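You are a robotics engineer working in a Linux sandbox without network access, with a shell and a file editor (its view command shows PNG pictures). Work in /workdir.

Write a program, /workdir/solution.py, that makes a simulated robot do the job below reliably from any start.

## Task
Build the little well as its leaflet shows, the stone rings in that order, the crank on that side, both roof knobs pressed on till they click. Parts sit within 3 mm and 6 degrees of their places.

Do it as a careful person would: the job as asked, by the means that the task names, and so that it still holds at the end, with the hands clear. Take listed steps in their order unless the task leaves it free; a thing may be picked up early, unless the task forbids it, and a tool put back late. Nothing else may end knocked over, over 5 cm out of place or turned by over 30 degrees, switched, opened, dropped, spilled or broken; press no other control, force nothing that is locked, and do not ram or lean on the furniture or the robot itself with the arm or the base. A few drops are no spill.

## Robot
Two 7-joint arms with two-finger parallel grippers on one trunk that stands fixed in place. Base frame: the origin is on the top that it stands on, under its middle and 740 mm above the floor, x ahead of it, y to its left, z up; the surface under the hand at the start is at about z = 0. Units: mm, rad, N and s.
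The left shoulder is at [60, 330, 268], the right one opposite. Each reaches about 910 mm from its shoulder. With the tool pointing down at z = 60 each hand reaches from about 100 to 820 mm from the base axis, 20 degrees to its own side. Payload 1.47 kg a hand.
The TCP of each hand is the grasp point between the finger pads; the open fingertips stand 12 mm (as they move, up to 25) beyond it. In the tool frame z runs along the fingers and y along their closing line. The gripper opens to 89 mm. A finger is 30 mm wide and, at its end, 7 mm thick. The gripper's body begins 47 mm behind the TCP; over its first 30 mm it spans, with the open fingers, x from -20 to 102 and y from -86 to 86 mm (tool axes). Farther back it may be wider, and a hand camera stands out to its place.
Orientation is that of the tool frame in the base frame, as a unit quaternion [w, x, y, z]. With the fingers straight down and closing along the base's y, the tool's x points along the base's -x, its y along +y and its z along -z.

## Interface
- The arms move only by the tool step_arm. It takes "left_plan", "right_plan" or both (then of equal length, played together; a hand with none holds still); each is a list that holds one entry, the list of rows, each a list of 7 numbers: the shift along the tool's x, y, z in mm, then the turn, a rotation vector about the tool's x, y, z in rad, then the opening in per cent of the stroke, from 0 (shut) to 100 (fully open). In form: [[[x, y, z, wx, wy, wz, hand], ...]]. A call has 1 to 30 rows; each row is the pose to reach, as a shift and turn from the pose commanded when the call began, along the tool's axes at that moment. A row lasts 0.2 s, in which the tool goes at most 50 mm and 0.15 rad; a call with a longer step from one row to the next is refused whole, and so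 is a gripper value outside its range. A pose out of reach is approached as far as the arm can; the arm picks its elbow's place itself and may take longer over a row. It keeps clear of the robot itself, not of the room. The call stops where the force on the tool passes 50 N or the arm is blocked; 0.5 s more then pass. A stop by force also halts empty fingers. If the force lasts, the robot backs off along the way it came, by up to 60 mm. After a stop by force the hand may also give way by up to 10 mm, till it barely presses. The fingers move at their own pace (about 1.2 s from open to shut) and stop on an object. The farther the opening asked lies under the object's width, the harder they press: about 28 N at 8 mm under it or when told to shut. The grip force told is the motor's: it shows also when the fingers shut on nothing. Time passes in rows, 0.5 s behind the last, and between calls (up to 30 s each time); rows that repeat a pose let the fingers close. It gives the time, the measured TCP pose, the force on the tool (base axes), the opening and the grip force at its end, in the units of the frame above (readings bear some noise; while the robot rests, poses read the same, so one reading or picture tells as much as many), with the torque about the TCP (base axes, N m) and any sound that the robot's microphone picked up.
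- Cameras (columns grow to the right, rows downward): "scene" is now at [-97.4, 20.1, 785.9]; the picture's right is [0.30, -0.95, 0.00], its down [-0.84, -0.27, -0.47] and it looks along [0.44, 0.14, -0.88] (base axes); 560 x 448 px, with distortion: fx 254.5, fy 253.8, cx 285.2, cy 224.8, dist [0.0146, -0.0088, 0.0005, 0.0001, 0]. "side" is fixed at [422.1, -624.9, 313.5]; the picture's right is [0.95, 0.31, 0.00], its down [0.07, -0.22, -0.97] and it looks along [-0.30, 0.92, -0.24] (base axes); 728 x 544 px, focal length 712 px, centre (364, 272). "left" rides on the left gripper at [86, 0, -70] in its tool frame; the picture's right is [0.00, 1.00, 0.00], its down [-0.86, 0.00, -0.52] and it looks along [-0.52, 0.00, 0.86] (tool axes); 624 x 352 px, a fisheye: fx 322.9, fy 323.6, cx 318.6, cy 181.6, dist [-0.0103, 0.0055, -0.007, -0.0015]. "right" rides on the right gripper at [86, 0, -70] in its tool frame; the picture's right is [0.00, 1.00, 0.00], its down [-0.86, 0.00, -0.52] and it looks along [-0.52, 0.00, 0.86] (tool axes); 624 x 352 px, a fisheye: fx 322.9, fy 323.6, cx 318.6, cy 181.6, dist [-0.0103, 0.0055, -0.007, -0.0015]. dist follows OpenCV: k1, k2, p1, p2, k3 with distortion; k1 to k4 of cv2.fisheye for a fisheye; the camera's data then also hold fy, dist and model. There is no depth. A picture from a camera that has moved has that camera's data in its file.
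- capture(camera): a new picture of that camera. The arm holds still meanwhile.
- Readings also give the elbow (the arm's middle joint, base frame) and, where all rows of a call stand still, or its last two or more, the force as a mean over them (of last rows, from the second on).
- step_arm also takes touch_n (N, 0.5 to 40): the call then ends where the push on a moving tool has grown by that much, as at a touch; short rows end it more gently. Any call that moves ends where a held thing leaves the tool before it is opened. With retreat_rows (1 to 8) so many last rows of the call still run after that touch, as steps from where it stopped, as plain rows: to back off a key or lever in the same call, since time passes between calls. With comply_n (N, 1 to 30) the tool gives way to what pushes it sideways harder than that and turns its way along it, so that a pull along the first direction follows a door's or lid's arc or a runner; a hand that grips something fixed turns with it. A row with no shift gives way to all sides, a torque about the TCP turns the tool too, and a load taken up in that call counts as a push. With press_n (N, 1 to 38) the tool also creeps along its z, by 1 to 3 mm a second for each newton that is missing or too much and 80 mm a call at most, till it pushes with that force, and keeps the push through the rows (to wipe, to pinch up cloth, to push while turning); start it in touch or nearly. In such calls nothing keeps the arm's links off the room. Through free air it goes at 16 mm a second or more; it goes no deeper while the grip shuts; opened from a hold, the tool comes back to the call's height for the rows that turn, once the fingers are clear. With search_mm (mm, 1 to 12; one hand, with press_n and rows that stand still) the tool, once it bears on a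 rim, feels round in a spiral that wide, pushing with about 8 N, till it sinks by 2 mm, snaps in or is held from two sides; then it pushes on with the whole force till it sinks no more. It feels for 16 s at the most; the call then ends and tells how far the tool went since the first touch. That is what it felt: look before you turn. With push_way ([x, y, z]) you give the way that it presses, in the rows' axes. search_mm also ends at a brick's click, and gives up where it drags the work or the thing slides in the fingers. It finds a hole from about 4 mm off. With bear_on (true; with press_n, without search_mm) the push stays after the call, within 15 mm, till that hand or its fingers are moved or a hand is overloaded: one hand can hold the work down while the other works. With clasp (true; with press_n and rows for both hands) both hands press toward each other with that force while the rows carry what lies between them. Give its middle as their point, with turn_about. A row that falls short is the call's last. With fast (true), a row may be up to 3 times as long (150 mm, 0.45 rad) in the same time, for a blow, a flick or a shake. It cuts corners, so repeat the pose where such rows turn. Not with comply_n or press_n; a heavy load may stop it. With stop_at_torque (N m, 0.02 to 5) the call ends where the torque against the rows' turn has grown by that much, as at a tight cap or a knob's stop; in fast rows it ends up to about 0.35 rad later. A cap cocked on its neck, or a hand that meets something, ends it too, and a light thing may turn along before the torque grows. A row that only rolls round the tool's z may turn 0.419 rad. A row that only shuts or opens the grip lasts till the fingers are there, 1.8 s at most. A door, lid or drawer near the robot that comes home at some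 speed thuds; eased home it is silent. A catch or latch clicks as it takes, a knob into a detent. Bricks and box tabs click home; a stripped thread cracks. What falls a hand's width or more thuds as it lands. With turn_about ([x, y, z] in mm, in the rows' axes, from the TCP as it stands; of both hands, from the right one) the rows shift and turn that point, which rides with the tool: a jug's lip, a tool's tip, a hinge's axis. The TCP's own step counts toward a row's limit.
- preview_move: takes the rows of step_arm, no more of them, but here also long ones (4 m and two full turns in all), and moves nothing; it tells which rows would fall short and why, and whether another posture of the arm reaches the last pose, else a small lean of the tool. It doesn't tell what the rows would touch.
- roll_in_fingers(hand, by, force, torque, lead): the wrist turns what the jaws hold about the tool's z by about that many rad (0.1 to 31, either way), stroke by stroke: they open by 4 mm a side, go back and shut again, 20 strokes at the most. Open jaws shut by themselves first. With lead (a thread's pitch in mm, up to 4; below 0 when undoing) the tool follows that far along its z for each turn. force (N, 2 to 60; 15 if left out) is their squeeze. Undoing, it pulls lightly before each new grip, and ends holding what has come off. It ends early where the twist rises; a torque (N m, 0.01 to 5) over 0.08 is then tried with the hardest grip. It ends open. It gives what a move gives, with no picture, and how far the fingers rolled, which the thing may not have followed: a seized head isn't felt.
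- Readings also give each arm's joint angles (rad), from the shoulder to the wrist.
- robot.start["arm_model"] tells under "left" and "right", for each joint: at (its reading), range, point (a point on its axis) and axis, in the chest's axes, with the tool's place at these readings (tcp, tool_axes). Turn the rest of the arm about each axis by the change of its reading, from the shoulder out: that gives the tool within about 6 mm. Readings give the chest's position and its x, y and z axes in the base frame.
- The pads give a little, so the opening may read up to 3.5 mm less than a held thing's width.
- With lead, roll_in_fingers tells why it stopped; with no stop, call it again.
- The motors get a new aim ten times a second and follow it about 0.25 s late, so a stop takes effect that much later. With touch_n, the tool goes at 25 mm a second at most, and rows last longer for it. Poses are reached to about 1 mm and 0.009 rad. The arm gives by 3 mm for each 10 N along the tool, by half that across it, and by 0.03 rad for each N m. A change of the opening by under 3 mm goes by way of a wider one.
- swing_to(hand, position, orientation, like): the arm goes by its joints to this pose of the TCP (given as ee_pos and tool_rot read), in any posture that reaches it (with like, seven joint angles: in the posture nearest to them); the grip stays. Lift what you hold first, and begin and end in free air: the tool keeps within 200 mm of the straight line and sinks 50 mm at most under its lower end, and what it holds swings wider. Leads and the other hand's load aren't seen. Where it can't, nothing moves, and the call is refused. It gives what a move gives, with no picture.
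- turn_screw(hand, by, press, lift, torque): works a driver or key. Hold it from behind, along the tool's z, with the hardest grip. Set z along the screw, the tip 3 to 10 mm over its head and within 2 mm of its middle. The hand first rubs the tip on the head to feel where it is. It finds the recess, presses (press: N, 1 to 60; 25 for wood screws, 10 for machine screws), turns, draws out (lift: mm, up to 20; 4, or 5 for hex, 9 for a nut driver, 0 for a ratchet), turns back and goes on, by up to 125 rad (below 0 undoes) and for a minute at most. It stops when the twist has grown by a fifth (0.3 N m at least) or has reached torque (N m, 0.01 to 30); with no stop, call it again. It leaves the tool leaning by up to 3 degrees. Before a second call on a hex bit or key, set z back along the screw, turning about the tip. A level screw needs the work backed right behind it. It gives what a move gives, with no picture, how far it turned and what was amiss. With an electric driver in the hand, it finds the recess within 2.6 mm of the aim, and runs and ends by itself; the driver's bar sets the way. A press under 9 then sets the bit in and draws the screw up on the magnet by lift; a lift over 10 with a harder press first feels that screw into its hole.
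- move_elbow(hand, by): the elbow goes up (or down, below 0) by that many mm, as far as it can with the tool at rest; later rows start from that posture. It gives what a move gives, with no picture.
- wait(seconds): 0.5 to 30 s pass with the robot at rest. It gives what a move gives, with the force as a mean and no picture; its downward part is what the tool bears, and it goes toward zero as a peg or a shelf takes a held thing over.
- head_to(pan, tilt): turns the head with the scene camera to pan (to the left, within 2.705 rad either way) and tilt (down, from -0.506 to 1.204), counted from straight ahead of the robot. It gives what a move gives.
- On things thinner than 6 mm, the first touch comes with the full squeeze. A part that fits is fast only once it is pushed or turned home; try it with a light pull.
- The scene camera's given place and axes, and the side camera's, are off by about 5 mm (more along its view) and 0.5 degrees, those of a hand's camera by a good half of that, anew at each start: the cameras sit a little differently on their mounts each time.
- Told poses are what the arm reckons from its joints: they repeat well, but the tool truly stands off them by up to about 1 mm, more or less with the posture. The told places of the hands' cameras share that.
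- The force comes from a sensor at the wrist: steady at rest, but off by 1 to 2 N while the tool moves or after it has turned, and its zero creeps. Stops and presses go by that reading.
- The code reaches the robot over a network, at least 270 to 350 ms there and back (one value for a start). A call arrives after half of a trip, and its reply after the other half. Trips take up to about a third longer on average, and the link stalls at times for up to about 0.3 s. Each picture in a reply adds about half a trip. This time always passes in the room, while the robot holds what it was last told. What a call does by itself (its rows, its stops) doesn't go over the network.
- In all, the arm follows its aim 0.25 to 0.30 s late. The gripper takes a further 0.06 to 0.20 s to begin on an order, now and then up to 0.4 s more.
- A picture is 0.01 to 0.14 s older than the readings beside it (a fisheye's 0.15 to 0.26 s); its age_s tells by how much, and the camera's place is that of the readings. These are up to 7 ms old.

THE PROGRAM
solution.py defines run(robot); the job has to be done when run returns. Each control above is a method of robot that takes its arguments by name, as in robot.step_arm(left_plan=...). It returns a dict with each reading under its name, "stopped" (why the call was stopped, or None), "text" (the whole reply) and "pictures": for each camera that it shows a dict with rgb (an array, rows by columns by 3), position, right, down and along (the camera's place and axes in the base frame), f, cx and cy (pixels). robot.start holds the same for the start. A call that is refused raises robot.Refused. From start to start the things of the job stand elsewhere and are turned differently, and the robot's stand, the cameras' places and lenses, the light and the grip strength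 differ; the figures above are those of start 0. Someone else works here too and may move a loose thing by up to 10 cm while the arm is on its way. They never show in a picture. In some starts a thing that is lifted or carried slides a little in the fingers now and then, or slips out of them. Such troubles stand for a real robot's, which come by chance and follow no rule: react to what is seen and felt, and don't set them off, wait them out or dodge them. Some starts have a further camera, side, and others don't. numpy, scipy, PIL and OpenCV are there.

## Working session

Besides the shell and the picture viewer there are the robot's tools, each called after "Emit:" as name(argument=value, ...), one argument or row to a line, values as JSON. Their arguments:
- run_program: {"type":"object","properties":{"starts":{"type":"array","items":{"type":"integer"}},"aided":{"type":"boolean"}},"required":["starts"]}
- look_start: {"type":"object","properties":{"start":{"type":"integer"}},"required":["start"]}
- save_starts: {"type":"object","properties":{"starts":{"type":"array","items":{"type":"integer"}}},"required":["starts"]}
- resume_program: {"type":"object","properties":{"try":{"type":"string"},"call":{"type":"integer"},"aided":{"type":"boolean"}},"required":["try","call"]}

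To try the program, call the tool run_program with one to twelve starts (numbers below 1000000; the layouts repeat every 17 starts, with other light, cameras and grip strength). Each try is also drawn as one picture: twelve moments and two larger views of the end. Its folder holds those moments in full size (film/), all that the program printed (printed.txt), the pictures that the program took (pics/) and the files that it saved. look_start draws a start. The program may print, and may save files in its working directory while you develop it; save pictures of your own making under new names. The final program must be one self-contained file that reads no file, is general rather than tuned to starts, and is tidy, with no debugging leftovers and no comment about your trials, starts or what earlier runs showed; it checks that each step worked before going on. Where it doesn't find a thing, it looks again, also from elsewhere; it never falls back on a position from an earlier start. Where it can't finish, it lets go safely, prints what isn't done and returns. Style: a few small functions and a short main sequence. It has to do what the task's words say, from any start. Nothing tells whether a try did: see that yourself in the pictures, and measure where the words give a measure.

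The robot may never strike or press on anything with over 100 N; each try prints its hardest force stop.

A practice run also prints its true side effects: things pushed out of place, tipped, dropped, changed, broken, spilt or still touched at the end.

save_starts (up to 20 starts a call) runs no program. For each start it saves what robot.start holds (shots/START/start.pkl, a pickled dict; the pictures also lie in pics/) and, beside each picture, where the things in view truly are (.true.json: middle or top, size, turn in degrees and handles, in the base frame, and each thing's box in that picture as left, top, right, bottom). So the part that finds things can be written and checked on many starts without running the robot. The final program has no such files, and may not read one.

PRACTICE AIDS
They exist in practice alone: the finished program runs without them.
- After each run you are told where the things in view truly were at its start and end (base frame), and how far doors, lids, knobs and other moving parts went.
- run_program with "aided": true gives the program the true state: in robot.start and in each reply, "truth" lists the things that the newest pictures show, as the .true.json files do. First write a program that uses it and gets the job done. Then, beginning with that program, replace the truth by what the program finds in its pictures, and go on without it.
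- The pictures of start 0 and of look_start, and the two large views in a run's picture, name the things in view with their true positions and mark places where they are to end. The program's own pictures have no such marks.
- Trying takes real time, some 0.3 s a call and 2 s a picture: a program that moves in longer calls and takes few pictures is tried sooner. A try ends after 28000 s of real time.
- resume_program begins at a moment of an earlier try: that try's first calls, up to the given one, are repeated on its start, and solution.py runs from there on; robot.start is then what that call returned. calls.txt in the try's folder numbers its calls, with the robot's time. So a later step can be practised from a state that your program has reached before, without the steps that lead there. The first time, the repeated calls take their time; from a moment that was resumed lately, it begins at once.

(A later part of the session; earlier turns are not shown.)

```bash
cd /workdir; cat src/40_arm.py src/50_room.py
```

```text
# ---------------------------------------------------------------- an arm

class Trouble(Exception):
    """A step didn't work out; it may be tried anew."""


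def wrap(angle):
    return (angle + np.pi) % (2 * np.pi) - np.pi


class Arm:
    """Kinematics, clear paths and the moves of one arm. The room gives the solids to keep clear of."""

    def __init__(self, robot, name, room):
        self.robot, self.name, self.room = robot, name, room
        self.reply = robot.start
        self.grip, self.aim = self.opening, self.pose
        self.mount_error = np.eye(4)
        self.carry(None, None)
        self.sounds = []
        model = robot.start["arm_model"][name]
        chest = shift(*robot.start["chest position"])
        chest[:3, :3] = np.transpose(robot.start["chest axes"])
        self.limits = np.array(model["range"])
        self.axes, self.pivots = unit(model["axis"] @ chest[:3, :3].T), moved(chest, model["point"])
        tool = shift(*model["tcp"])
        tool[:3, :3] = np.transpose(model["tool_axes"])
        upright = self.links(-np.array(model["at"]))
        self.flange = upright[7] @ chest @ tool
        self.axes = np.array([link[:3, :3] @ axis for link, axis in zip(upright, self.axes)])
        self.pivots = np.array([moved(link, pivot) for link, pivot in zip(upright, self.pivots)])
        self.foot = self.pivots[0] * (1, 1, 0)
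        outward = np.array([1, np.sign(self.foot[1]), 1])
        self.spheres = np.array([(link, *(self.foot + outward * point), radius)
                                 for link, a, b, radius in LINKS for point in np.linspace(a, b, 3)])
        self.column = [rod(64, (0, 14), shift(*self.foot)), rod(50, (0, 200), shift(*self.foot)),
                       box((-105, 0), (-35, 35), (0, 70), shift(*self.foot))]
        self.mount = inv(self.pose) @ camera_pose(robot.start["pictures"][name])

    def reading(self, key):
        return np.array(self.reply[f"{self.name}_{key}"], float)

    @property
    def pose(self):
        pose = shift(*self.reading("ee_pos"))
        pose[:3, :3] = Rotation.from_quat(np.roll(self.reading("tool_rot"), -1)).as_matrix()
        return pose

    @property
    def joints(self):
        return self.reading("joint angles")

    @property
    def opening(self):
        return float(self.reading("gripper_width"))

    @property
    def hand(self):
        """The gripper and its load as spheres in the tool's frame."""
        return np.vstack([hand_spheres(self.grip), self.load])

    def carry(self, part, held):
        """Notes which part the fingers hold, and its pose in the tool's frame."""
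        self.part, self.held, self.load = part, held, np.zeros((0, 4))
        if part:
            points = outline(placed(held, part.kind.shape), spot(self.mount), 16)[0]
            points = np.unique(np.rint(points / 3), axis=0) * 3
            self.load, part.pose = np.column_stack([points, np.full(len(points), 2)]), None

    def leftmost(self):
        """The greatest y that the arm takes up."""
        return max((self.body(self.joints)[:, 1] + self.spheres[:, 4]).max(),
                   (moved(self.pose, self.hand[:, :3])[:, 1] + self.hand[:, 3]).max())

    def links(self, joints):
        """How each link has moved at these joint angles (of any number of postures)."""
        turns = Rotation.from_rotvec((joints[..., None] * self.axes).reshape(-1, 3)).as_matrix()
        steps = np.tile(np.eye(4), (*joints.shape, 1, 1))
        steps[..., :3, :3] = turns.reshape(*joints.shape, 3, 3)
        steps[..., :3, 3] = self.pivots - (steps[..., :3, :3] @ self.pivots[..., None])[..., 0]
        links = [np.broadcast_to(np.eye(4), (*joints.shape[:-1], 4, 4))]
        for k in range(7):
            links.append(links[-1] @ steps[..., k, :, :])
        return np.stack(links, -3)

    def tools(self, joints):
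        return self.links(joints)[..., 7, :, :] @ self.flange

    def converge(self, joints, poses, rounds=14):
        """The nearest postures that reach the poses, and by how much they miss."""
        for _ in range(rounds):
            links = self.links(joints)
            tools = links[:, 7] @ self.flange
            axes = (links[:, :7, :3, :3] @ self.axes[..., None])[..., 0]
            pivots = (links[:, :7, :3, :3] @ self.pivots[..., None])[..., 0] + links[:, :7, :3, 3]
            rates = np.concatenate([np.cross(axes, tools[:, None, :3, 3] - pivots) / 300, axes], -1)
            turns = Rotation.from_matrix(poses[:, :3, :3] @ tools[:, :3, :3].swapaxes(1, 2)).as_rotvec()
            miss = np.concatenate([(poses - tools)[:, :3, 3] / 300, turns], -1)
            step = (rates @ np.linalg.solve(rates.swapaxes(1, 2) @ rates + 1e-3 * np.eye(6), miss[..., None]))[..., 0]
            joints = joints + step / np.maximum(1, 2 * np.abs(step).max(1, keepdims=True))
        return joints, 300 * norm(miss, axis=1)

    def body(self, joints):
        """The middles of the links' spheres."""
        links = self.links(joints)[..., self.spheres[:, 0].astype(int), :, :]
        return (links[..., :3, :3] @ self.spheres[:, 1:4, None])[..., 0] + links[..., :3, 3]

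    def solids(self, links):
        """The column and these links, as they stand."""
        return self.column + [ball(radius, middle) for middle, (link, *_, radius) in zip(self.body(self.joints), self.spheres)
                              if link in links]

    def link_room(self, joints, solids):
        """How far the arm keeps from the solids and, with the hand, from itself."""
        link, radius, body = self.spheres[:, 0], self.spheres[:, 4], self.body(joints)
        room = (distance(solids, body[:, link > 1]) - radius[link > 1]).min(1)
        hand = hand_spheres(self.grip)
        hand, tools = hand[hand[:, 3] > 10], self.tools(joints)
        guard = 8 + self.hand_room(tools, GUARD, [rod(50, (0, 300), shift(*self.foot))])
        outer = np.concatenate([body[:, link > 4], hand[:, :3] @ tools[:, :3, :3].swapaxes(1, 2) + tools[:, None, :3, 3]], 1)
        sizes = np.r_[radius[link > 4], hand[:, 3]]
        apart = norm(outer[:, :, None] - body[:, None, link < 4], axis=-1) - sizes[:, None] - radius[link < 4]
        return np.min([room, guard, apart.min((1, 2)), (distance(self.column, outer) - sizes).min(1)], 0)

    @staticmethod
    def hand_room(tools, spheres, solids):
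        """How far spheres that ride on the tool keep from the solids at each of its poses."""
        points = spheres[:, :3] @ tools[:, :3, :3].swapaxes(1, 2) + tools[:, None, :3, 3]
        return (distance(solids, points) - spheres[:, 3]).min(1)

    def postures(self, poses):
        """A good posture for each pose, and its cost: infinite where there is none."""
        poses, swivels = np.array(poses), np.array([-2, -1.4, -0.9, -0.5, -0.2, 0, 0.2, 0.5, 0.9, 1.4, 2])
        wrists = poses[:, :3, 3] - 200 * poses[:, :3, 2] - self.foot
        reach = np.clip(norm(wrists[:, :2], axis=1) / 700, 0.3, 0.9)[:, None]
        seeds = np.zeros((len(poses), len(swivels), 7))
        seeds[..., 0], seeds[..., 2] = np.arctan2(wrists[:, 1], wrists[:, 0])[:, None] - swivels, swivels
        seeds[..., 1], seeds[..., 3], seeds[..., 5] = 2.2 * reach - 1.4, 3.6 - 2.4 * reach, 1.2
        seeds[..., ::2] *= self.axes[::2, 2]
        seeds, goals = seeds.reshape(-1, 7), np.repeat(poses, len(swivels), 0)
        twisted = self.tools(seeds)[:, :3, :3].swapaxes(1, 2) @ goals[:, :3, :3]
        seeds[:, 6] = self.axes[6, 2] * np.arctan2(twisted[:, 1, 0] - twisted[:, 0, 1], twisted[:, 0, 0] + twisted[:, 1, 1])
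        joints, miss = self.converge(seeds, goals)
        joints[:, ::2] = wrap(joints[:, ::2])
        spare = np.minimum(joints - self.limits[:, 0], self.limits[:, 1] - joints)
        room = self.link_room(joints, self.room.fixed())
        cost = (np.abs(joints - self.joints) @ [2, 2, 2, 2, 1, 1, 0.6] + 2 * joints[:, 4] ** 2 + joints[:, 2] ** 2
                + 150 * (np.maximum(0.35 - spare, 0) ** 2).sum(1) + (np.maximum(55 - room, 0) / 9) ** 2)
        cost[(miss > 1) | (spare.min(1) < 0.04) | (room < 12) | (joints[:, 3] < 0.55)] = np.inf
        best = np.arange(len(poses)) * len(swivels) + cost.reshape(len(poses), -1).argmin(1)
        return joints[best], cost[best]

    def follow(self, joints, poses, margin=10):
        """Whether the arm can go along a row of poses from a posture."""
        for pose in poses:
            joints, miss = self.converge(joints[-1:], pose[None], 4)
            if miss[0] > 2 or (np.abs(joints[0] - self.limits.mean(1)) > np.ptp(self.limits, axis=1) / 2 - 0.01).any():
                return False
            if self.link_room(joints, self.room.fixed())[0] < margin:
                return False
        return True

    def swing_is_clear(self, a, b):
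        """Whether the joints can go straight from a to b; an end that is tight itself allows as much."""
        joints = np.linspace(a, b, int(np.abs(b - a).max() / 0.03) + 3)
        tools, solids = self.tools(joints), self.room.solids()
        rooms = {24: self.link_room(joints, self.room.fixed()), 14: self.hand_room(tools, self.hand, solids + self.column)}
        ramp = np.minimum(np.arange(len(joints)), 12)
        return all((room >= np.minimum(np.minimum(room[0] + ramp, room[-1] + ramp[::-1]) - 1.5, margin)).all()
                   for margin, room in rooms.items())

    def route(self, goal):
        """Postures that lead to the goal posture without touching anything, or None."""
        start, ends = self.joints, self.tools(np.array([self.joints, goal]))
        if self.swing_is_clear(start, goal):
            return [goal]
        between = self.tools((start + goal) / 2)
        rises = (25, 60, 110, 170, 240)
        offers = [shift(dx, dy, dz) @ pose for dz in rises for pose in (*ends, between)
                  for dx, dy in ((0, 0), (60, -50), (-40, -70))]
        offers += [shift(*(self.foot + (300, dy, dz))) @ turn(z=yaw) @ DOWN
                   for dy in (-150, 0) for dz in (260, 380) for yaw in (90, 180, 270)]
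        joints, cost = self.postures(offers)
        joints = joints[np.isfinite(cost)]
        solids = self.room.solids() + self.column
        joints = joints[self.hand_room(self.tools(joints), self.hand, solids) > 12]
        nodes = [start, *joints, goal]
        places = self.tools(np.array(nodes))[:, :3, 3]
        lengths = norm(np.array(nodes)[:, None] - nodes, axis=-1) + norm(places[:, None] - places, axis=-1) / 150 + 0.5
        known = {}
        for count in (1, 2, 3):
            chains = [(0, *middle, len(nodes) - 1) for middle in itertools.permutations(range(1, len(nodes) - 1), count)]
            for chain in sorted(chains, key=lambda chain: lengths[chain[:-1], chain[1:]].sum()):
                legs = sorted(zip(chain, chain[1:]), key=lambda leg: (known.get(leg, True), leg not in known))
                for leg in legs:
                    if leg not in known and len(known) < 400:
                        known[leg] = self.swing_is_clear(nodes[leg[0]], nodes[leg[1]])
                    if not known.get(leg):
                        break
                else:
                    return [nodes[k] for k in chain[1:]]
        return None

    def call(self, control, aim, **arguments):
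        """Runs a control that leads to the aim, and returns why it was stopped, if it was."""
        try:
            self.reply = getattr(self.robot, control)(**arguments)
        except self.robot.Refused as refusal:
            raise Trouble(f"the robot refused a move: {refusal}") from None
        miss = untwist(inv(aim) @ self.pose)
        self.aim = aim if norm(miss[:3]) < 1.5 and norm(miss[3:]) < 1 and not self.reply["stopped"] else self.pose
        self.sounds += re.findall(r"snap|click|pop", " ".join(re.findall(r"heard:.*", self.reply["text"])))
        if self.part and self.opening < self.part.kind.pinch.width - 6:
            raise Trouble(f"the {self.part.name} slipped out of the fingers")
        return self.reply["stopped"]

    def swing(self, route):
        for joints in route:
            pose = self.tools(joints)
            quaternion = np.roll(Rotation.from_matrix(pose[:3, :3]).as_quat(), 1)
            stop = self.call("swing_to", pose, hand=self.name, position=spot(pose).tolist(),
                             orientation=quaternion.tolist(), like=joints.tolist())
            if stop or np.abs(self.joints - joints).max() > 0.8:
                raise Trouble(f"a swing went astray: {stop}")

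    def travel(self, poses, costs=0, then=None):
        """Swings to the best of the poses that can be reached and returns its index, or None if there is none.

        then gives for each pose one that the tool must be able to go on to in a straight line."""
        poses = np.array(poses)
        clear = np.flatnonzero(self.hand_room(poses, self.hand, self.room.solids() + self.column) > 3)
        if len(clear):
            joints, cost = self.postures(poses[clear])
            cost += (costs + np.zeros(len(poses)))[clear]
            routes = 0
            for k in np.argsort(cost)[:np.isfinite(cost).sum()]:
                if then is None or self.follow(joints[k:k + 1], straight(poses[clear[k]], then[clear[k]], 20)):
                    route, routes = self.route(joints[k]), routes + 1
                    if route:
                        self.swing(route)
                        return clear[k]
                    if routes == 4:
                        break
        return None

    def step(self, poses, **options):
        sixes = [untwist(inv(self.aim) @ pose) for pose in poses]
        rows = [[*six[:3].tolist(), *np.radians(six[3:]).tolist(), 100 * min(self.grip / FULLY_OPEN, 1)] for six in sixes]
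        stop = self.call("step_arm", poses[-1], **{f"{self.name}_plan": [rows]}, **options)
        if not stop and norm(spot(self.pose) - spot(poses[-1])) > 5:
            raise Trouble("a move fell short")
        return stop

    def move(self, pose, stride=25):
        """Goes straight to a near pose."""
        stop = self.step(straight(self.aim, pose, stride))
        if stop:
            raise Trouble(f"a move was stopped: {stop}")

    def feel(self, pose, stride, force):
        """Goes straight to a near pose unless it meets this force; tells whether it did."""
        return bool(self.step(straight(self.aim, pose, stride), touch_n=force))

    def can_move(self, pose):
        """Whether the straight way to a near pose is clear."""
        poses = straight(self.aim, pose, 15)
        return (self.hand_room(np.array(poses), self.hand, self.room.solids() + self.column).min() > 5
                and self.follow(self.joints[None], poses, 22))

        self.grip = opening
        return self.step([self.aim])

    def look(self):
        return View(self.robot.capture(camera=self.name)["pictures"][self.name], self)

    def view_poses(self, target, ways, distances):
        """Tool poses whose camera looks at the target along one of the ways, in any roll."""
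        poses = []
        for way, far, roll in itertools.product(ways, distances, range(0, 360, 30)):
            camera = shift(*(target - far * way))
            camera[:3, :3] = Rotation.align_vectors([way], [[0, 0, 1]])[0].as_matrix()
            poses.append(camera @ turn(z=roll) @ inv(self.mount))
        return np.array(poses)


def straight(a, b, stride):
    """Up to 30 poses from a (left out) to b, about a stride and at most 7 degrees apart."""
    six = untwist(inv(a) @ b)
    count = min(int(max(norm(six[:3]) / stride, norm(six[3:]) / 7)) + 1, 30)
    return [a @ twist(six * k / count) for k in range(1, count + 1)]
# ---------------------------------------------------------------- finding things

SURE = 0.24  # a fit that scores less isn't believed


class Thing:
    """A thing of the kit. Its riders are the parts that stand in it or on it."""

    def __init__(self, name, pose=None):
        self.name, self.kind, self.pose, self.riders = name, KINDS[name], pose, []

    @property
    def solids(self):
        return [] if self.pose is None else placed(self.pose, self.kind.shape)

    @property
    def laden(self):
        """Its kind, with the riders as part of the shape."""
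        if not self.riders:
            return self.kind
        more = placed(inv(self.pose), [solid for rider in self.riders for solid in rider.solids])
        return self.kind._replace(shape=self.kind.shape + more, period=360)

    def move_to(self, pose):
        for rider in self.riders:
            rider.pose = pose @ inv(self.pose) @ rider.pose
        self.pose = pose


class Room:
    """What is known of the place. Things not known are taken to be no higher than the clutter."""

    def __init__(self):
        self.wall, self.wall_strength, self.clutter = 2000, 0.12, 275
        self.base, self.leaflet, self.block = Thing("base"), Thing("leaflet"), Thing("block")
        self.idle_arm, self.parts, self.views = [], [], []
        self.vacant, self.shunned = [], []

    @property
    def posts(self):
        """The posts that stand on the base, by the number of their socket."""
        return {int(spot(inv(self.base.pose) @ part.pose)[0] > 0): part for part in self.base.riders if part.name == "post"}

    def fixed(self):
        wall = box((-500, 1500), (self.wall, self.wall + 500), (0, 1500))
        return [wall, *HEAD_POLE, *self.idle_arm, *self.leaflet.solids[:1]]

    def things(self, but=()):
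        return [solid for thing in (self.base, self.block, *self.parts) if thing not in but for solid in thing.solids]

    def floor(self):
        return [box((-500, 1500), (-1500, 1500), (-50, self.clutter))]

    def solids(self):
        return self.fixed() + self.things() + self.floor()

    def note(self, view):
        """Keeps a view of the table, and takes the wall to stand just behind the table's edge in it."""
        self.views.append(view)
        strength, edge = table_edge(view, int(spot(view.camera)[1]) + 30)
        if strength > self.wall_strength:
            self.wall, self.wall_strength = edge + 5, strength

    def search(self, thing, views, middle, half, yaws=None):
        """The best fit for a thing within half of the middle, apart from the other things."""
        kind, others = thing.laden, self.things([thing, *thing.riders])
        others += self.leaflet.solids[:1] if thing is not self.leaflet else []
        plan = Plan(views, middle[:2], half, HEAD_POLE + others)
        guesses = plan.guesses(thing.kind, np.eye(4), yaws or range(0, kind.period or 1, 5))
        fits = [settle(kind, pose, views, HEAD_POLE + others) for pose in guesses]
        fits = [found for found in fits if np.median(distance(others, moved(found.pose, kind.probes))) > 2]
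        return max(fits, key=lambda found: found.score, default=NOTHING)


def look_down(arm, x, y, heights, turned=0):
    """Takes a picture of the table round a spot, with its long side about along y unless turned."""
    ways = [moved(turn(z=around) @ turn(y=lean), (0, 0, -1)) for around, lean in [(0, 0), *((a, 15) for a in range(0, 360, 60))]]
    poses = arm.view_poses(np.array([x, y, 0]), ways, heights)
    cameras = turn(z=turned) @ poses @ arm.mount
    if arm.travel(poses, 100 * (1 + cameras[:, 2, 2]) + 10 * (1 + poses[:, 2, 2]) + 8 * abs(cameras[:, 0, 0])) is None:
        return []
    arm.room.note(arm.look())
    return arm.room.views[-1:]


def park(arm, room):
    arm.travel([shift(*(arm.foot + (270, -50, 350))) @ turn(z=yaw) @ DOWN for yaw in range(-60, 61, 30)])
    room.idle_arm = arm.solids(range(1, 8)) + [ball(110, moved(arm.pose, (20, 0, -70)))]


def find_base(arm, room):
    start = spot(arm.pose)[1] - 100
    for x, dy in itertools.product((280, 480, 150), (0, -250, 250, -500)):
        views = look_down(arm, x, start + dy, (400, 440))
        found = room.search(room.base, views, (x, start + dy), (300, 450)) if views else NOTHING
        if found.score > SURE:
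            room.base.pose = found.pose
            return
    raise Trouble("didn't find the base")


def find_leaflet(arm, room):
    x, y, _ = spot(room.base.pose)
    for dy in (0, 150, -150, 300, -300):
        look_down(arm, x + 200, y + dy, (400, 440))
        found = room.search(room.leaflet, room.views, (x + 280, y), (160, 500), range(-110, -69))
        if found.score > SURE:
            room.leaflet.pose, room.clutter = found.pose, 170
            return
    raise Trouble("didn't find the leaflet")


def find(arm, room, thing, around):
    """Finds a thing on the table in the views so far, or else in new ones, first from over a spot."""
    x, y, _ = spot(room.base.pose)
    lookouts = [(x + dx, y + dy) for dx in (-130, 130) for dy in (-190, 0, 190)]
    lookouts = [around[:2], *sorted(lookouts, key=lambda at: norm(at - around[:2]))]
    views, hunches = room.views[-6:], []
    for k, at in enumerate(lookouts * 2):
        found = room.search(thing, views, (x, y), np.array([300, 320]) + 12 * k) if views else NOTHING
        if SURE / 2 < found.score < SURE and all(norm(spot(found.pose) - hunch) > 30 for hunch in hunches):
            hunches.append(spot(found.pose))
            log('hunch', thing.name, k, found.score, untwist(found.pose))
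            views = look_down(arm, *hunches[-1][:2], (200, 240, 280))
            found = room.search(thing, views, hunches[-1], (170, 170)) if views else NOTHING
        log('find', thing.name, k, found.score, None if found.pose is None else untwist(found.pose))
        if found.score > SURE:
            thing.move_to(found.pose)
            return
        views = look_down(arm, *at, (270, 310), 90 * (k >= len(lookouts)))
    raise Trouble(f"didn't find the {thing.name}")


def find_posts(room):
    """Finds which way the two posts stand in their block."""
    block = room.block
    block.pose = settle(block.kind, block.pose, room.views, (), (8, 8, 0, 0, 0, 4)).pose
    ways = [[block.pose @ nest @ turn(z=yaw) for yaw in range(0, 360, 90)] for nest in NESTS]
    poses = [max(way, key=lambda pose: fit(KINDS["post"].shape, pose, room.views, (2, 2, 0, 0, 0, 2), block.solids).score)
             for way in ways]
    block.riders = [Thing("post", pose) for pose in poses]
    room.parts = list(block.riders)


def calibrate_on_base(arm, room):
    views = []
    for yaw in (90, 180, 270):
        offers = list(itertools.product((0, -20, 20), (115, 145, 185)))
        arm.travel([shift(*spot(room.base.pose)[:2], z) @ turn(z=yaw + more) @ DOWN for more, z in offers],
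                   [abs(more) / 4 + z / 4 for more, z in offers])
        views.append(arm.look())
    room.base.pose = calibrate(arm, room.base.kind.shape, room.base.pose, views)


def survey(arm, room):
    """Finds the base, the leaflet and all parts, and calibrates the hand's camera."""
    find_base(arm, room)
    find_leaflet(arm, room)
    x, y, _ = spot(room.base.pose)
    for dx, dy in ((110, 170), (-110, 170), (-130, -150), (110, -150)):
        look_down(arm, x + dx, y + dy, (300, 340))
    find(arm, room, room.block, np.array([x, y + 150]))
    find_posts(room)
    room.clutter = 55
    calibrate_on_base(arm, room)
    find_posts(room)
    for name in ("roof", "beam", "windlass", "red ring", "cream ring", "grey ring", "grey ring", "knob", "knob", "pail"):
        room.parts.append(Thing(name))
        find(arm, room, room.parts[-1], np.array([x - 100, y + 100]))
```

```bash
cd /workdir; cat src/55_leaflet.py src/60_pick.py src/70_put.py src/80_job.py
```

```text
# ---------------------------------------------------------------- reading the leaflet

# Patches of the sheet: the flanks of the rings in steps 2 and 3, in the order in which they go on,
# and the two ends of the well as drawn from above, where the crank may stand out.
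RING_MARKS = [dots(u + np.r_[-10:-4.9:0.5, 5:10.1:0.5], v + np.r_[-4:3.1:0.5], [0])
              for u, v in ((-50, 222.5), (-50, 240), (50.5, 225), (50.5, 241))]
CRANK_MARKS = [dots(u + np.r_[-6:6.1:0.5], np.r_[43:53:0.5], [0]) for u in (170, 78)]

# Where a part belongs on the base, how far above that it meets what guides it, and the sockets whose posts do that.
Place = namedtuple("Place", "pose depth guides", defaults=[()])


def inks(arm, room, marks):
    """Yields the tints in patches of the leaflet, against its paper, from one viewpoint after another."""
    leaflet = room.leaflet
    for far, aside, tilt in itertools.product((175, 215), (0, 15, -15), (0, 15)):
        sheet = leaflet.pose @ SHEET
        way = (sheet @ turn(-tilt, aside))[:3, 2] * -1
        poses = arm.view_poses(moved(sheet, np.vstack(marks).mean(0)), [way], [far])
        if arm.travel(poses, 30 * abs((poses @ arm.mount)[:, 2, 0])) is None:
            continue
        view = arm.look()
        leaflet.pose = fit(leaflet.kind.shape, leaflet.pose, [view, *room.views[:2]], (8, 8, 0, 0, 0, 2)).pose
        if view.sees(moved(leaflet.pose @ SHEET, np.vstack(marks))).all():
            around = [mark.mean(0) + dots(np.r_[-24:25:2], np.r_[-6:7:2], [0]) for mark in marks]
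            tints, papers = ([view.tints(moved(leaflet.pose @ SHEET, mark)) for mark in some] for some in (marks, around))
            yield [tint - paper[paper[:, 0] > np.percentile(paper[:, 0], 80)].mean(0) for tint, paper in zip(tints, papers)]


def lead(values):
    """By how much the greatest value exceeds the next."""
    return np.diff(np.sort(values))[-1]


def read_rings(arm, room):
    """The rings from the bottom up: the reddest drawn is the red one, and the warmest other one the cream one."""
    for patches in inks(arm, room, RING_MARKS):
        tints = np.array([patch[patch[:, 0] < np.median(patch[:, 0])].mean(0) for patch in patches])
        red = tints[:, 1].argmax()
        warmth = np.where(np.arange(4) == red, -1, tints[:, 1] + tints[:, 2])
        log('rings', tints[:, 1], warmth)
        if lead(tints[:, 1]) > 0.06 and lead(warmth) > 0.02:
            return [{red: "red ring", warmth.argmax(): "cream ring"}.get(k, "grey ring") for k in range(4)]
    raise Trouble("couldn't read the order of the rings")


def read_crank(arm, room):
    """The windlass's turn on the base: 0 with its crank on the right, 180 with it on the left."""
    for patches in inks(arm, room, CRANK_MARKS):
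        wood = [np.percentile(patch[:, 1], 98) for patch in patches]
        log('crank', np.array(wood))
        if lead(wood) > 0.05:
            return 180 * np.argmax(wood)
    raise Trouble("couldn't read the side of the crank")


def read_steps(arm, room):
    rings, crank = read_rings(arm, room), read_crank(arm, room)
    return [*((name, Place(SHAFT @ shift(z=12 * k), 46 - 12 * k)) for k, name in enumerate(rings)),
            ("pail", Place(SEAT, 6)),
            *(("post", Place(socket, 18)) for socket in SOCKETS[::-1]),
            ("windlass", Place(shift(0, 8.3, 87.6) @ turn(z=crank), 9, (0, 1))),
            ("beam", Place(shift(0, 20, 126), 45, (0, 1))),
            ("roof", Place(shift(0, 20, 127), 35, (0, 1))),
            *(("knob", Place(SOCKETS[k] @ shift(z=150), 7, (k,))) for k in (0, 1))]
# ---------------------------------------------------------------- picking up

LEANS = np.array([0, 8, -8, 16, -16, 24, -24, 32, -32])
GAP = 7  # between each open finger and the part


def grasp(kind, lean):
    """The tool's pose in the frame of a part that it holds with this lean about the closing line."""
    width, height, floor, _ = kind.pinch
    aside = np.clip(lean / 2, -9, 9)
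    over = (height - floor - (15 - abs(aside)) * np.sin(np.radians(abs(lean)))) / np.cos(np.radians(lean))
    return shift(z=height) @ turn(y=lean) @ DOWN @ shift(aside, 0, over - fingertip(width))


def spins(period):
    return np.array([turn(z=yaw) for yaw in range(0, 360, period or 15)])


def awkwardness(arm, room, part, tools):
    """The cost of having the hand round the part at these poses: infinite if it can't get there untouched."""
    width = part.kind.pinch.width
    spheres = np.vstack([hand_spheres(width), hand_spheres(width + 2 * GAP)])
    solids = room.things([part]) + room.fixed() + arm.column
    clear = np.min([arm.hand_room(shift(z=rise) @ tools, spheres, solids) for rise in (0, 15, 35)], 0)
    low = arm.hand_room(tools, spheres[spheres[:, 3] > 10], room.floor()) < 0
    cost = np.where(clear > 1, 40 / np.maximum(clear, 1) + 8 * low, np.inf)
    for rise in (0, 70):
        fits = np.isfinite(cost)
        cost[fits] += arm.postures(shift(z=rise) @ tools[fits])[1] / 4 if fits.any() else 0
    for pose in room.shunned:
        near = norm((tools - pose)[:, :2, 3], axis=1) < 80
        cost += 20 * near * np.exp(-2 * ((tools - pose)[:, :3, :3] ** 2).sum((1, 2)))
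    return cost


def raised(arm, room, tools):
    """The poses lifted until the hand and its load are well over the things."""
    rises, solids = np.arange(150, 0, -6), room.things() + room.floor()
    clear = np.cumprod([arm.hand_room(shift(z=rise) @ tools, arm.hand, solids) > 12 for rise in rises], 0)
    return np.array([shift(z=rises[max(count - 1, 0)]) @ tool for count, tool in zip(clear.sum(0), tools)])


def lift(arm, room):
    arm.move(raised(arm, room, arm.aim[None])[0], 15)


def go_over(arm, room, tools, costs):
    """Goes over the best of the poses from which the tool can come straight down; gives its index."""
    order = np.argsort(costs)[:np.isfinite(costs).sum()]
    for some in (order[k:k + 12] for k in range(0, len(order), 12)):
        best = arm.travel(raised(arm, room, tools[some]), costs[some], tools[some])
        if best is not None:
            return some[best]
    raise Trouble("found no clear way")


def come_down(arm, tool, force):
    """Goes over the pose and then down to it; tells whether a touch stopped it."""
    arm.move(shift(z=max(spot(arm.aim)[2] - spot(tool)[2], 0)) @ tool)
    return arm.feel(tool, 5, force)


def hold_options(arm, room, part, goal):
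    """All ways to hold the part, and what each costs in picking it up and in putting it at the goal."""
    kind = part.kind
    yaws = np.array([turn(z=yaw + half) for yaw in kind.pinch.yaws for half in (0, 180)])
    holds = yaws @ np.array([grasp(kind, lean) for lean in LEANS])[:, None]
    take, give = (awkwardness(arm, room, part, pose @ holds.reshape(-1, 4, 4)).reshape(holds.shape[:2])
                  for pose in (part.pose, goal))
    if kind.period == 0:
        give = give.min(1, keepdims=True)
    if kind.period == 180:
        give = np.minimum(give[:, ::2], give[:, 1::2]).repeat(2, 1)
    return holds.reshape(-1, 4, 4), (take + give + abs(LEANS)[:, None] / 2).ravel()


def apart(kind, a, b):
    """How far a part's ends are from each other's in two poses, whichever way round it looks the same."""
    ends = kind.probes[[0, -1]] * (bool(kind.period), bool(kind.period), 1)
    return min(norm(moved(a, ends) - moved(b @ spin, ends), axis=1).max() for spin in spins(kind.period))


def look_again(arm, room, part):
    """Finds the part anew under the hand; tells whether it still lay where it was taken to be."""
    thing = room.block if part in room.block.riders else part
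    view, before = arm.look(), thing.pose
    found = settle(thing.laden, before, [view], room.things([thing, *thing.riders]))
    other = room.search(thing, [view], spot(before), (170, 170))
    log('look', part.name, found.score, untwist(inv(before) @ found.pose)[[0, 1, 5]], 'other', other.score, apart(thing.kind, before, other.pose) if other.score else None)
    DEV('hover', arm, part, view, before, found.pose)
    found = other if other.score > 1.1 * found.score else found
    if found.score > SURE:
        thing.move_to(found.pose)
    else:
        room.views = [view]
        find(arm, room, thing, spot(before))
    return found.score > SURE and apart(thing.kind, before, thing.pose) < 8


def pick(arm, room, part, goal):
    """Picks the part up in a way that lets it be put at the goal."""
    kind = part.kind
    arm.set_grip(kind.pinch.width + 2 * GAP)
    for _ in range(4):
        holds, costs = hold_options(arm, room, part, goal)
        hold = holds[go_over(arm, room, part.pose @ holds, costs)]
        if look_again(arm, room, part):
            break
    else:
        raise Trouble(f"the {part.name} didn't stay put")
    tool = min(part.pose @ spins(kind.period) @ hold, key=lambda pose: norm(untwist(inv(arm.pose) @ pose)[3:]))
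    if come_down(arm, tool, 5):
        raise Trouble(f"touched something on the way to the {part.name}")
    view = arm.look()
    found = fit(kind.shape, part.pose, [view], (2, 2, 0, 0, 0, 2), room.things([part]))
    log('between', found.score, found.seen, untwist(inv(part.pose) @ found.pose)[[0, 1, 5]], 'hold', untwist(inv(DOWN) @ tool)[3:])
    DEV('between', arm, part, view, part.pose)
    if found.score < SURE:
        raise Trouble(f"the {part.name} isn't between the fingers")
    arm.set_grip(0)
    log('shut', arm.opening)
    if abs(arm.opening - kind.pinch.width + 1) > 4:
        raise Trouble(f"missed the {part.name}")
    if part in room.block.riders:
        room.block.riders.remove(part)
    elif spot(part.pose)[2] < 2:
        room.vacant.append(part.pose)
    DEV('gripped', arm, part)
    arm.carry(part, inv(hold))
    lift(arm, room)
# ---------------------------------------------------------------- putting in place

# Tries at an opening, in steps along the camera's way of looking, which is measured worst, and across it.
NUDGES = 0.9 * np.array([(0, 0), (0, 0), (1, 0), (-1, 0), (0, 1), (0, -1), (2, 0), (-2, 0), (1, 1), (-1, -1), (1, -1), (-1, 1)])


def measure_hold(arm, room, views):
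    """Works out from pictures how the part sits in the fingers, where it may have slid."""
    part = arm.part
    for view in views:
        pose, shape = view.tool @ arm.held, part.kind.shape
        pinch = view.tool @ shift(*moved(arm.held, (0, 0, part.kind.pinch.height)))
        firm = fit(shape, pose, [view], (1.5, 1.5, 0.3, 1, 1.5, 0.5), room.things(), pinch)
        slid = fit(shape, pose, [view], (4, 1, 9, 1, 10, 1), room.things(), pinch)
        six = lambda found: untwist(inv(pinch) @ found.pose @ inv(pose) @ pinch)
        log('hold firm', firm.score, six(firm)[[0, 1, 4]], 'slid', slid.score, six(slid)[[0, 2, 4]], 'SLID' * (slid.score > 1.3 * firm.score))
        DEV('measure', arm, part, view, arm.held, room.base.pose)
        found = slid if slid.score > 1.3 * firm.score else firm
        if found.score < SURE:
            raise Trouble(f"can't make out the {part.name} in the fingers")
        arm.carry(part, inv(view.tool) @ found.pose)
        view.screens += placed(found.pose, shape)


def measure_base(room, views):
    """Sets the base's pose right, as this posture of the arm sees it, and works out how the posts lean."""
    base = room.base
    found = fit(base.kind.shape, base.pose, views, (3, 3, 0.5, 0, 0, 1), room.things([base]))
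    log('base', found.score, found.seen, untwist(inv(base.pose) @ found.pose)[[0, 1, 2, 5]])
    if found.score > 0.35:
        base.move_to(found.pose)
    for post in room.posts.values() if len(views) > 1 else ():
        found = fit(post.kind.shape, post.pose, views, (0.5, 0.5, 0, 3, 3, 1), room.things([post]), post.pose @ shift(z=9))
        log('  post', found.score, found.seen, moved(inv(room.base.pose) @ found.pose, (0, 0, 157))[:2])
        if found.score > 0.35 and found.seen > 0.07:
            post.pose = found.pose


def side_views(arm):
    """Pictures from the left and right of where the hand is, to see past what it holds."""
    middle, views = arm.aim, []
    for side in (1, -1):
        poses = [shift(*side * far * middle[:3, 1] + (0, 0, up)) @ middle for far in (90, 65, 40) for up in (0, 30)]
        arm.move(next(filter(arm.can_move, poses), middle))
        views.append(arm.look())
        arm.move(middle)
    return views


def entry_shift(room, place):
    """The motion that takes a part from straight over its place to where the leaning posts meet it."""
    if not place.guides:
        return np.eye(4)
    height = (0, 0, 157 if spot(place.pose)[2] > 112 else 87)
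    upright = np.array([moved(room.base.pose @ SOCKETS[k], height)[:2] for k in place.guides])
    leaning = np.array([moved(room.posts[k].pose, height)[:2] for k in place.guides])
    ways = [(points[-1] - points[0]) @ (1, 1j) for points in (upright, leaning)]
    yaw = np.angle(ways[1] * ways[0].conjugate(), deg=True) if len(place.guides) > 1 else 0
    return shift(*leaning.mean(0)) @ turn(z=yaw) @ shift(*-upright.mean(0))


def bring(arm, room, place):
    """Carries the part over its place and measures both; gives the pose on the base that the part is to take."""
    goals = place.pose @ spins(arm.part.kind.period)
    tools = room.base.pose @ goals @ inv(arm.held)
    blind = [hidden(room.things(), moved(tool, arm.load[:, :3]), spot(tool @ arm.mount)).mean()
             for tool in shift(z=place.depth) @ tools]
    goal = goals[go_over(arm, room, tools, awkwardness(arm, room, arm.part, tools) + 40 * np.array(blind))]
    views = side_views(arm) if place.guides else [arm.look()]
    measure_hold(arm, room, views)
    measure_base(room, views)
    return goal


def insert(arm, room, place, goal, nudge):
    """Lowers the part into its place, bringing leaning posts upright with it; gives how far it stayed short."""
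    ahead = unit(arm.aim[:3, 0] * (1, 1, 0))
    home = shift(*nudge[0] * ahead + nudge[1] * np.cross(ahead, (0, 0, 1))) @ room.base.pose @ goal @ inv(arm.held)
    entry = entry_shift(room, place) @ home
    if arm.part.name == "knob":
        home = entry
    if not (come_down(arm, shift(z=place.depth + 4) @ entry, 5) or arm.feel(shift(z=place.depth - 5) @ entry, 1.5, 5)):
        if not arm.feel(shift(z=min(2, place.depth - 5)) @ home, 4, 8):
            arm.feel(shift(z=-4) @ home, 1, 6)
    log('insert', nudge, 'short', spot(arm.pose)[2] - spot(home)[2], 'of', place.depth, 'foot', (spot(arm.pose @ arm.held) - spot(home @ arm.held))[:2])
    return spot(arm.pose)[2] - spot(home)[2]


def put(arm, room, place):
    """Puts the held part in its place and lets go of it."""
    goal, part = bring(arm, room, place), arm.part
    for nudge in NUDGES:
        short = insert(arm, room, place, goal, nudge)
        if -3.5 < short < min(4, place.depth - 2.5):
            release(arm, room, room.base.pose @ goal)
            return
        DEV('down', arm, part, arm.look(), arm.held, room.base.pose)
        if 0.7 < short - place.depth < 8:
            # It met the rim early, so it is farther along the camera's line of sight than it seemed.
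            sight = spot(arm.held) - spot(arm.mount)
            arm.carry(part, shift(*sight * (place.depth - short) / (arm.aim[2, :3] @ sight)) @ arm.held)
        arm.move(shift(z=max(place.depth - short, 0) + 14) @ arm.aim, 8)
        measure_hold(arm, room, [arm.look()])
    raise Trouble(f"the {part.name} didn't go in")


def release(arm, room, pose):
    part = arm.part
    arm.carry(None, None)
    part.pose = pose
    arm.set_grip(part.kind.pinch.width + 2 * GAP)
    lift(arm, room)


def is_in_place(arm, room, part, place):
    """Looks from both sides whether the part sits where it belongs, and if so counts it to the base."""
    views = side_views(arm)
    measure_base(room, views)
    goals = room.base.pose @ place.pose @ spins(part.kind.period)
    middle = shift(z=part.kind.probes[:, 2].mean())
    goal = min(goals, key=lambda goal: norm(goal - part.pose))
    found = fit(part.kind.shape, goal, views, (5, 5, 5, 4, 4, 4 * bool(part.kind.period)), room.things([part]), goal @ middle)
    off = untwist(inv(goal @ middle) @ found.pose @ middle)
    log('check', found.score, found.seen, off)
    for view in views: DEV('check', arm, part, view, goal)
    if found.score > SURE and norm(off[:2]) < 6 and abs(off[2]) < 3 and norm(off[3:5]) < 6:
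        part.pose = found.pose if part.name == "post" else goal
        room.base.riders.append(part)
        return True
    return False
# ---------------------------------------------------------------- the job

def recover(arm, room, part):
    """After trouble: lifts the hand, and finds the part again if it has left the fingers."""
    room.shunned.append(arm.pose)
    if arm.part:
        try:
            arm.set_grip(0)
        except Trouble:
            arm.carry(None, None)
            room.views = []
    if not arm.part:
        arm.set_grip(part.kind.pinch.width + 2 * GAP)
    lift(arm, room)
    if part.pose is None and not arm.part:
        find(arm, room, part, spot(arm.pose))


def fit_part(arm, room, name, place):
    """Does one step of the leaflet, trying anew after trouble."""
    goal = room.base.pose @ place.pose
    parts = [part for part in room.parts if part.name == name and part not in room.base.riders]
    part = min(parts, key=lambda part: hold_options(arm, room, part, goal)[1].min()) if len(parts) > 1 else parts[0]
    room.shunned = []
    for _ in range(5):
        try:
            if not arm.part:
                pick(arm, room, part, goal)
            put(arm, room, place)
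            if is_in_place(arm, room, part, place):
                return
            raise Trouble(f"the {name} doesn't sit right")
        except Trouble as trouble:
            print(f"Trying anew: {trouble}")
            log('TROUBLE', str(trouble), arm.reply['clock'], spot(arm.pose))
            recover(arm, room, part)
    raise Trouble(f"gave up on the {name}")


def set_down(arm, room):
    """Stands the held part on a free spot of the table."""
    poses = np.array([shift(*spot(pose)[:2]) @ spin for pose in room.vacant for spin in spins(30)])
    tools = poses @ inv(arm.held)
    best = go_over(arm, room, tools, awkwardness(arm, room, arm.part, tools))
    come_down(arm, shift(z=-8) @ tools[best], 4)
    release(arm, room, poses[best])


def run(robot):
    room = Room()
    arm = Arm(robot, "left", room)
    steps = RESUME(arm, room)
    try:
        if not steps:
            room.wall = 13 + arm.leftmost()
            park(Arm(robot, "right", room), room)
            survey(arm, room)
            steps = read_steps(arm, room)
            log('wall', room.wall, 'base', untwist(room.base.pose), len(room.views))
        while steps:
            DEV('step', arm, room, steps)
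            fit_part(arm, room, *steps[0])
            steps.pop(0)
    except Trouble as trouble:
        print(f"Not done: {trouble}; left to fit: {', '.join(name for name, _ in steps) or 'all'}")
        log('FAILED', str(trouble))
    log('END', arm.reply['clock'], time.process_time())
```

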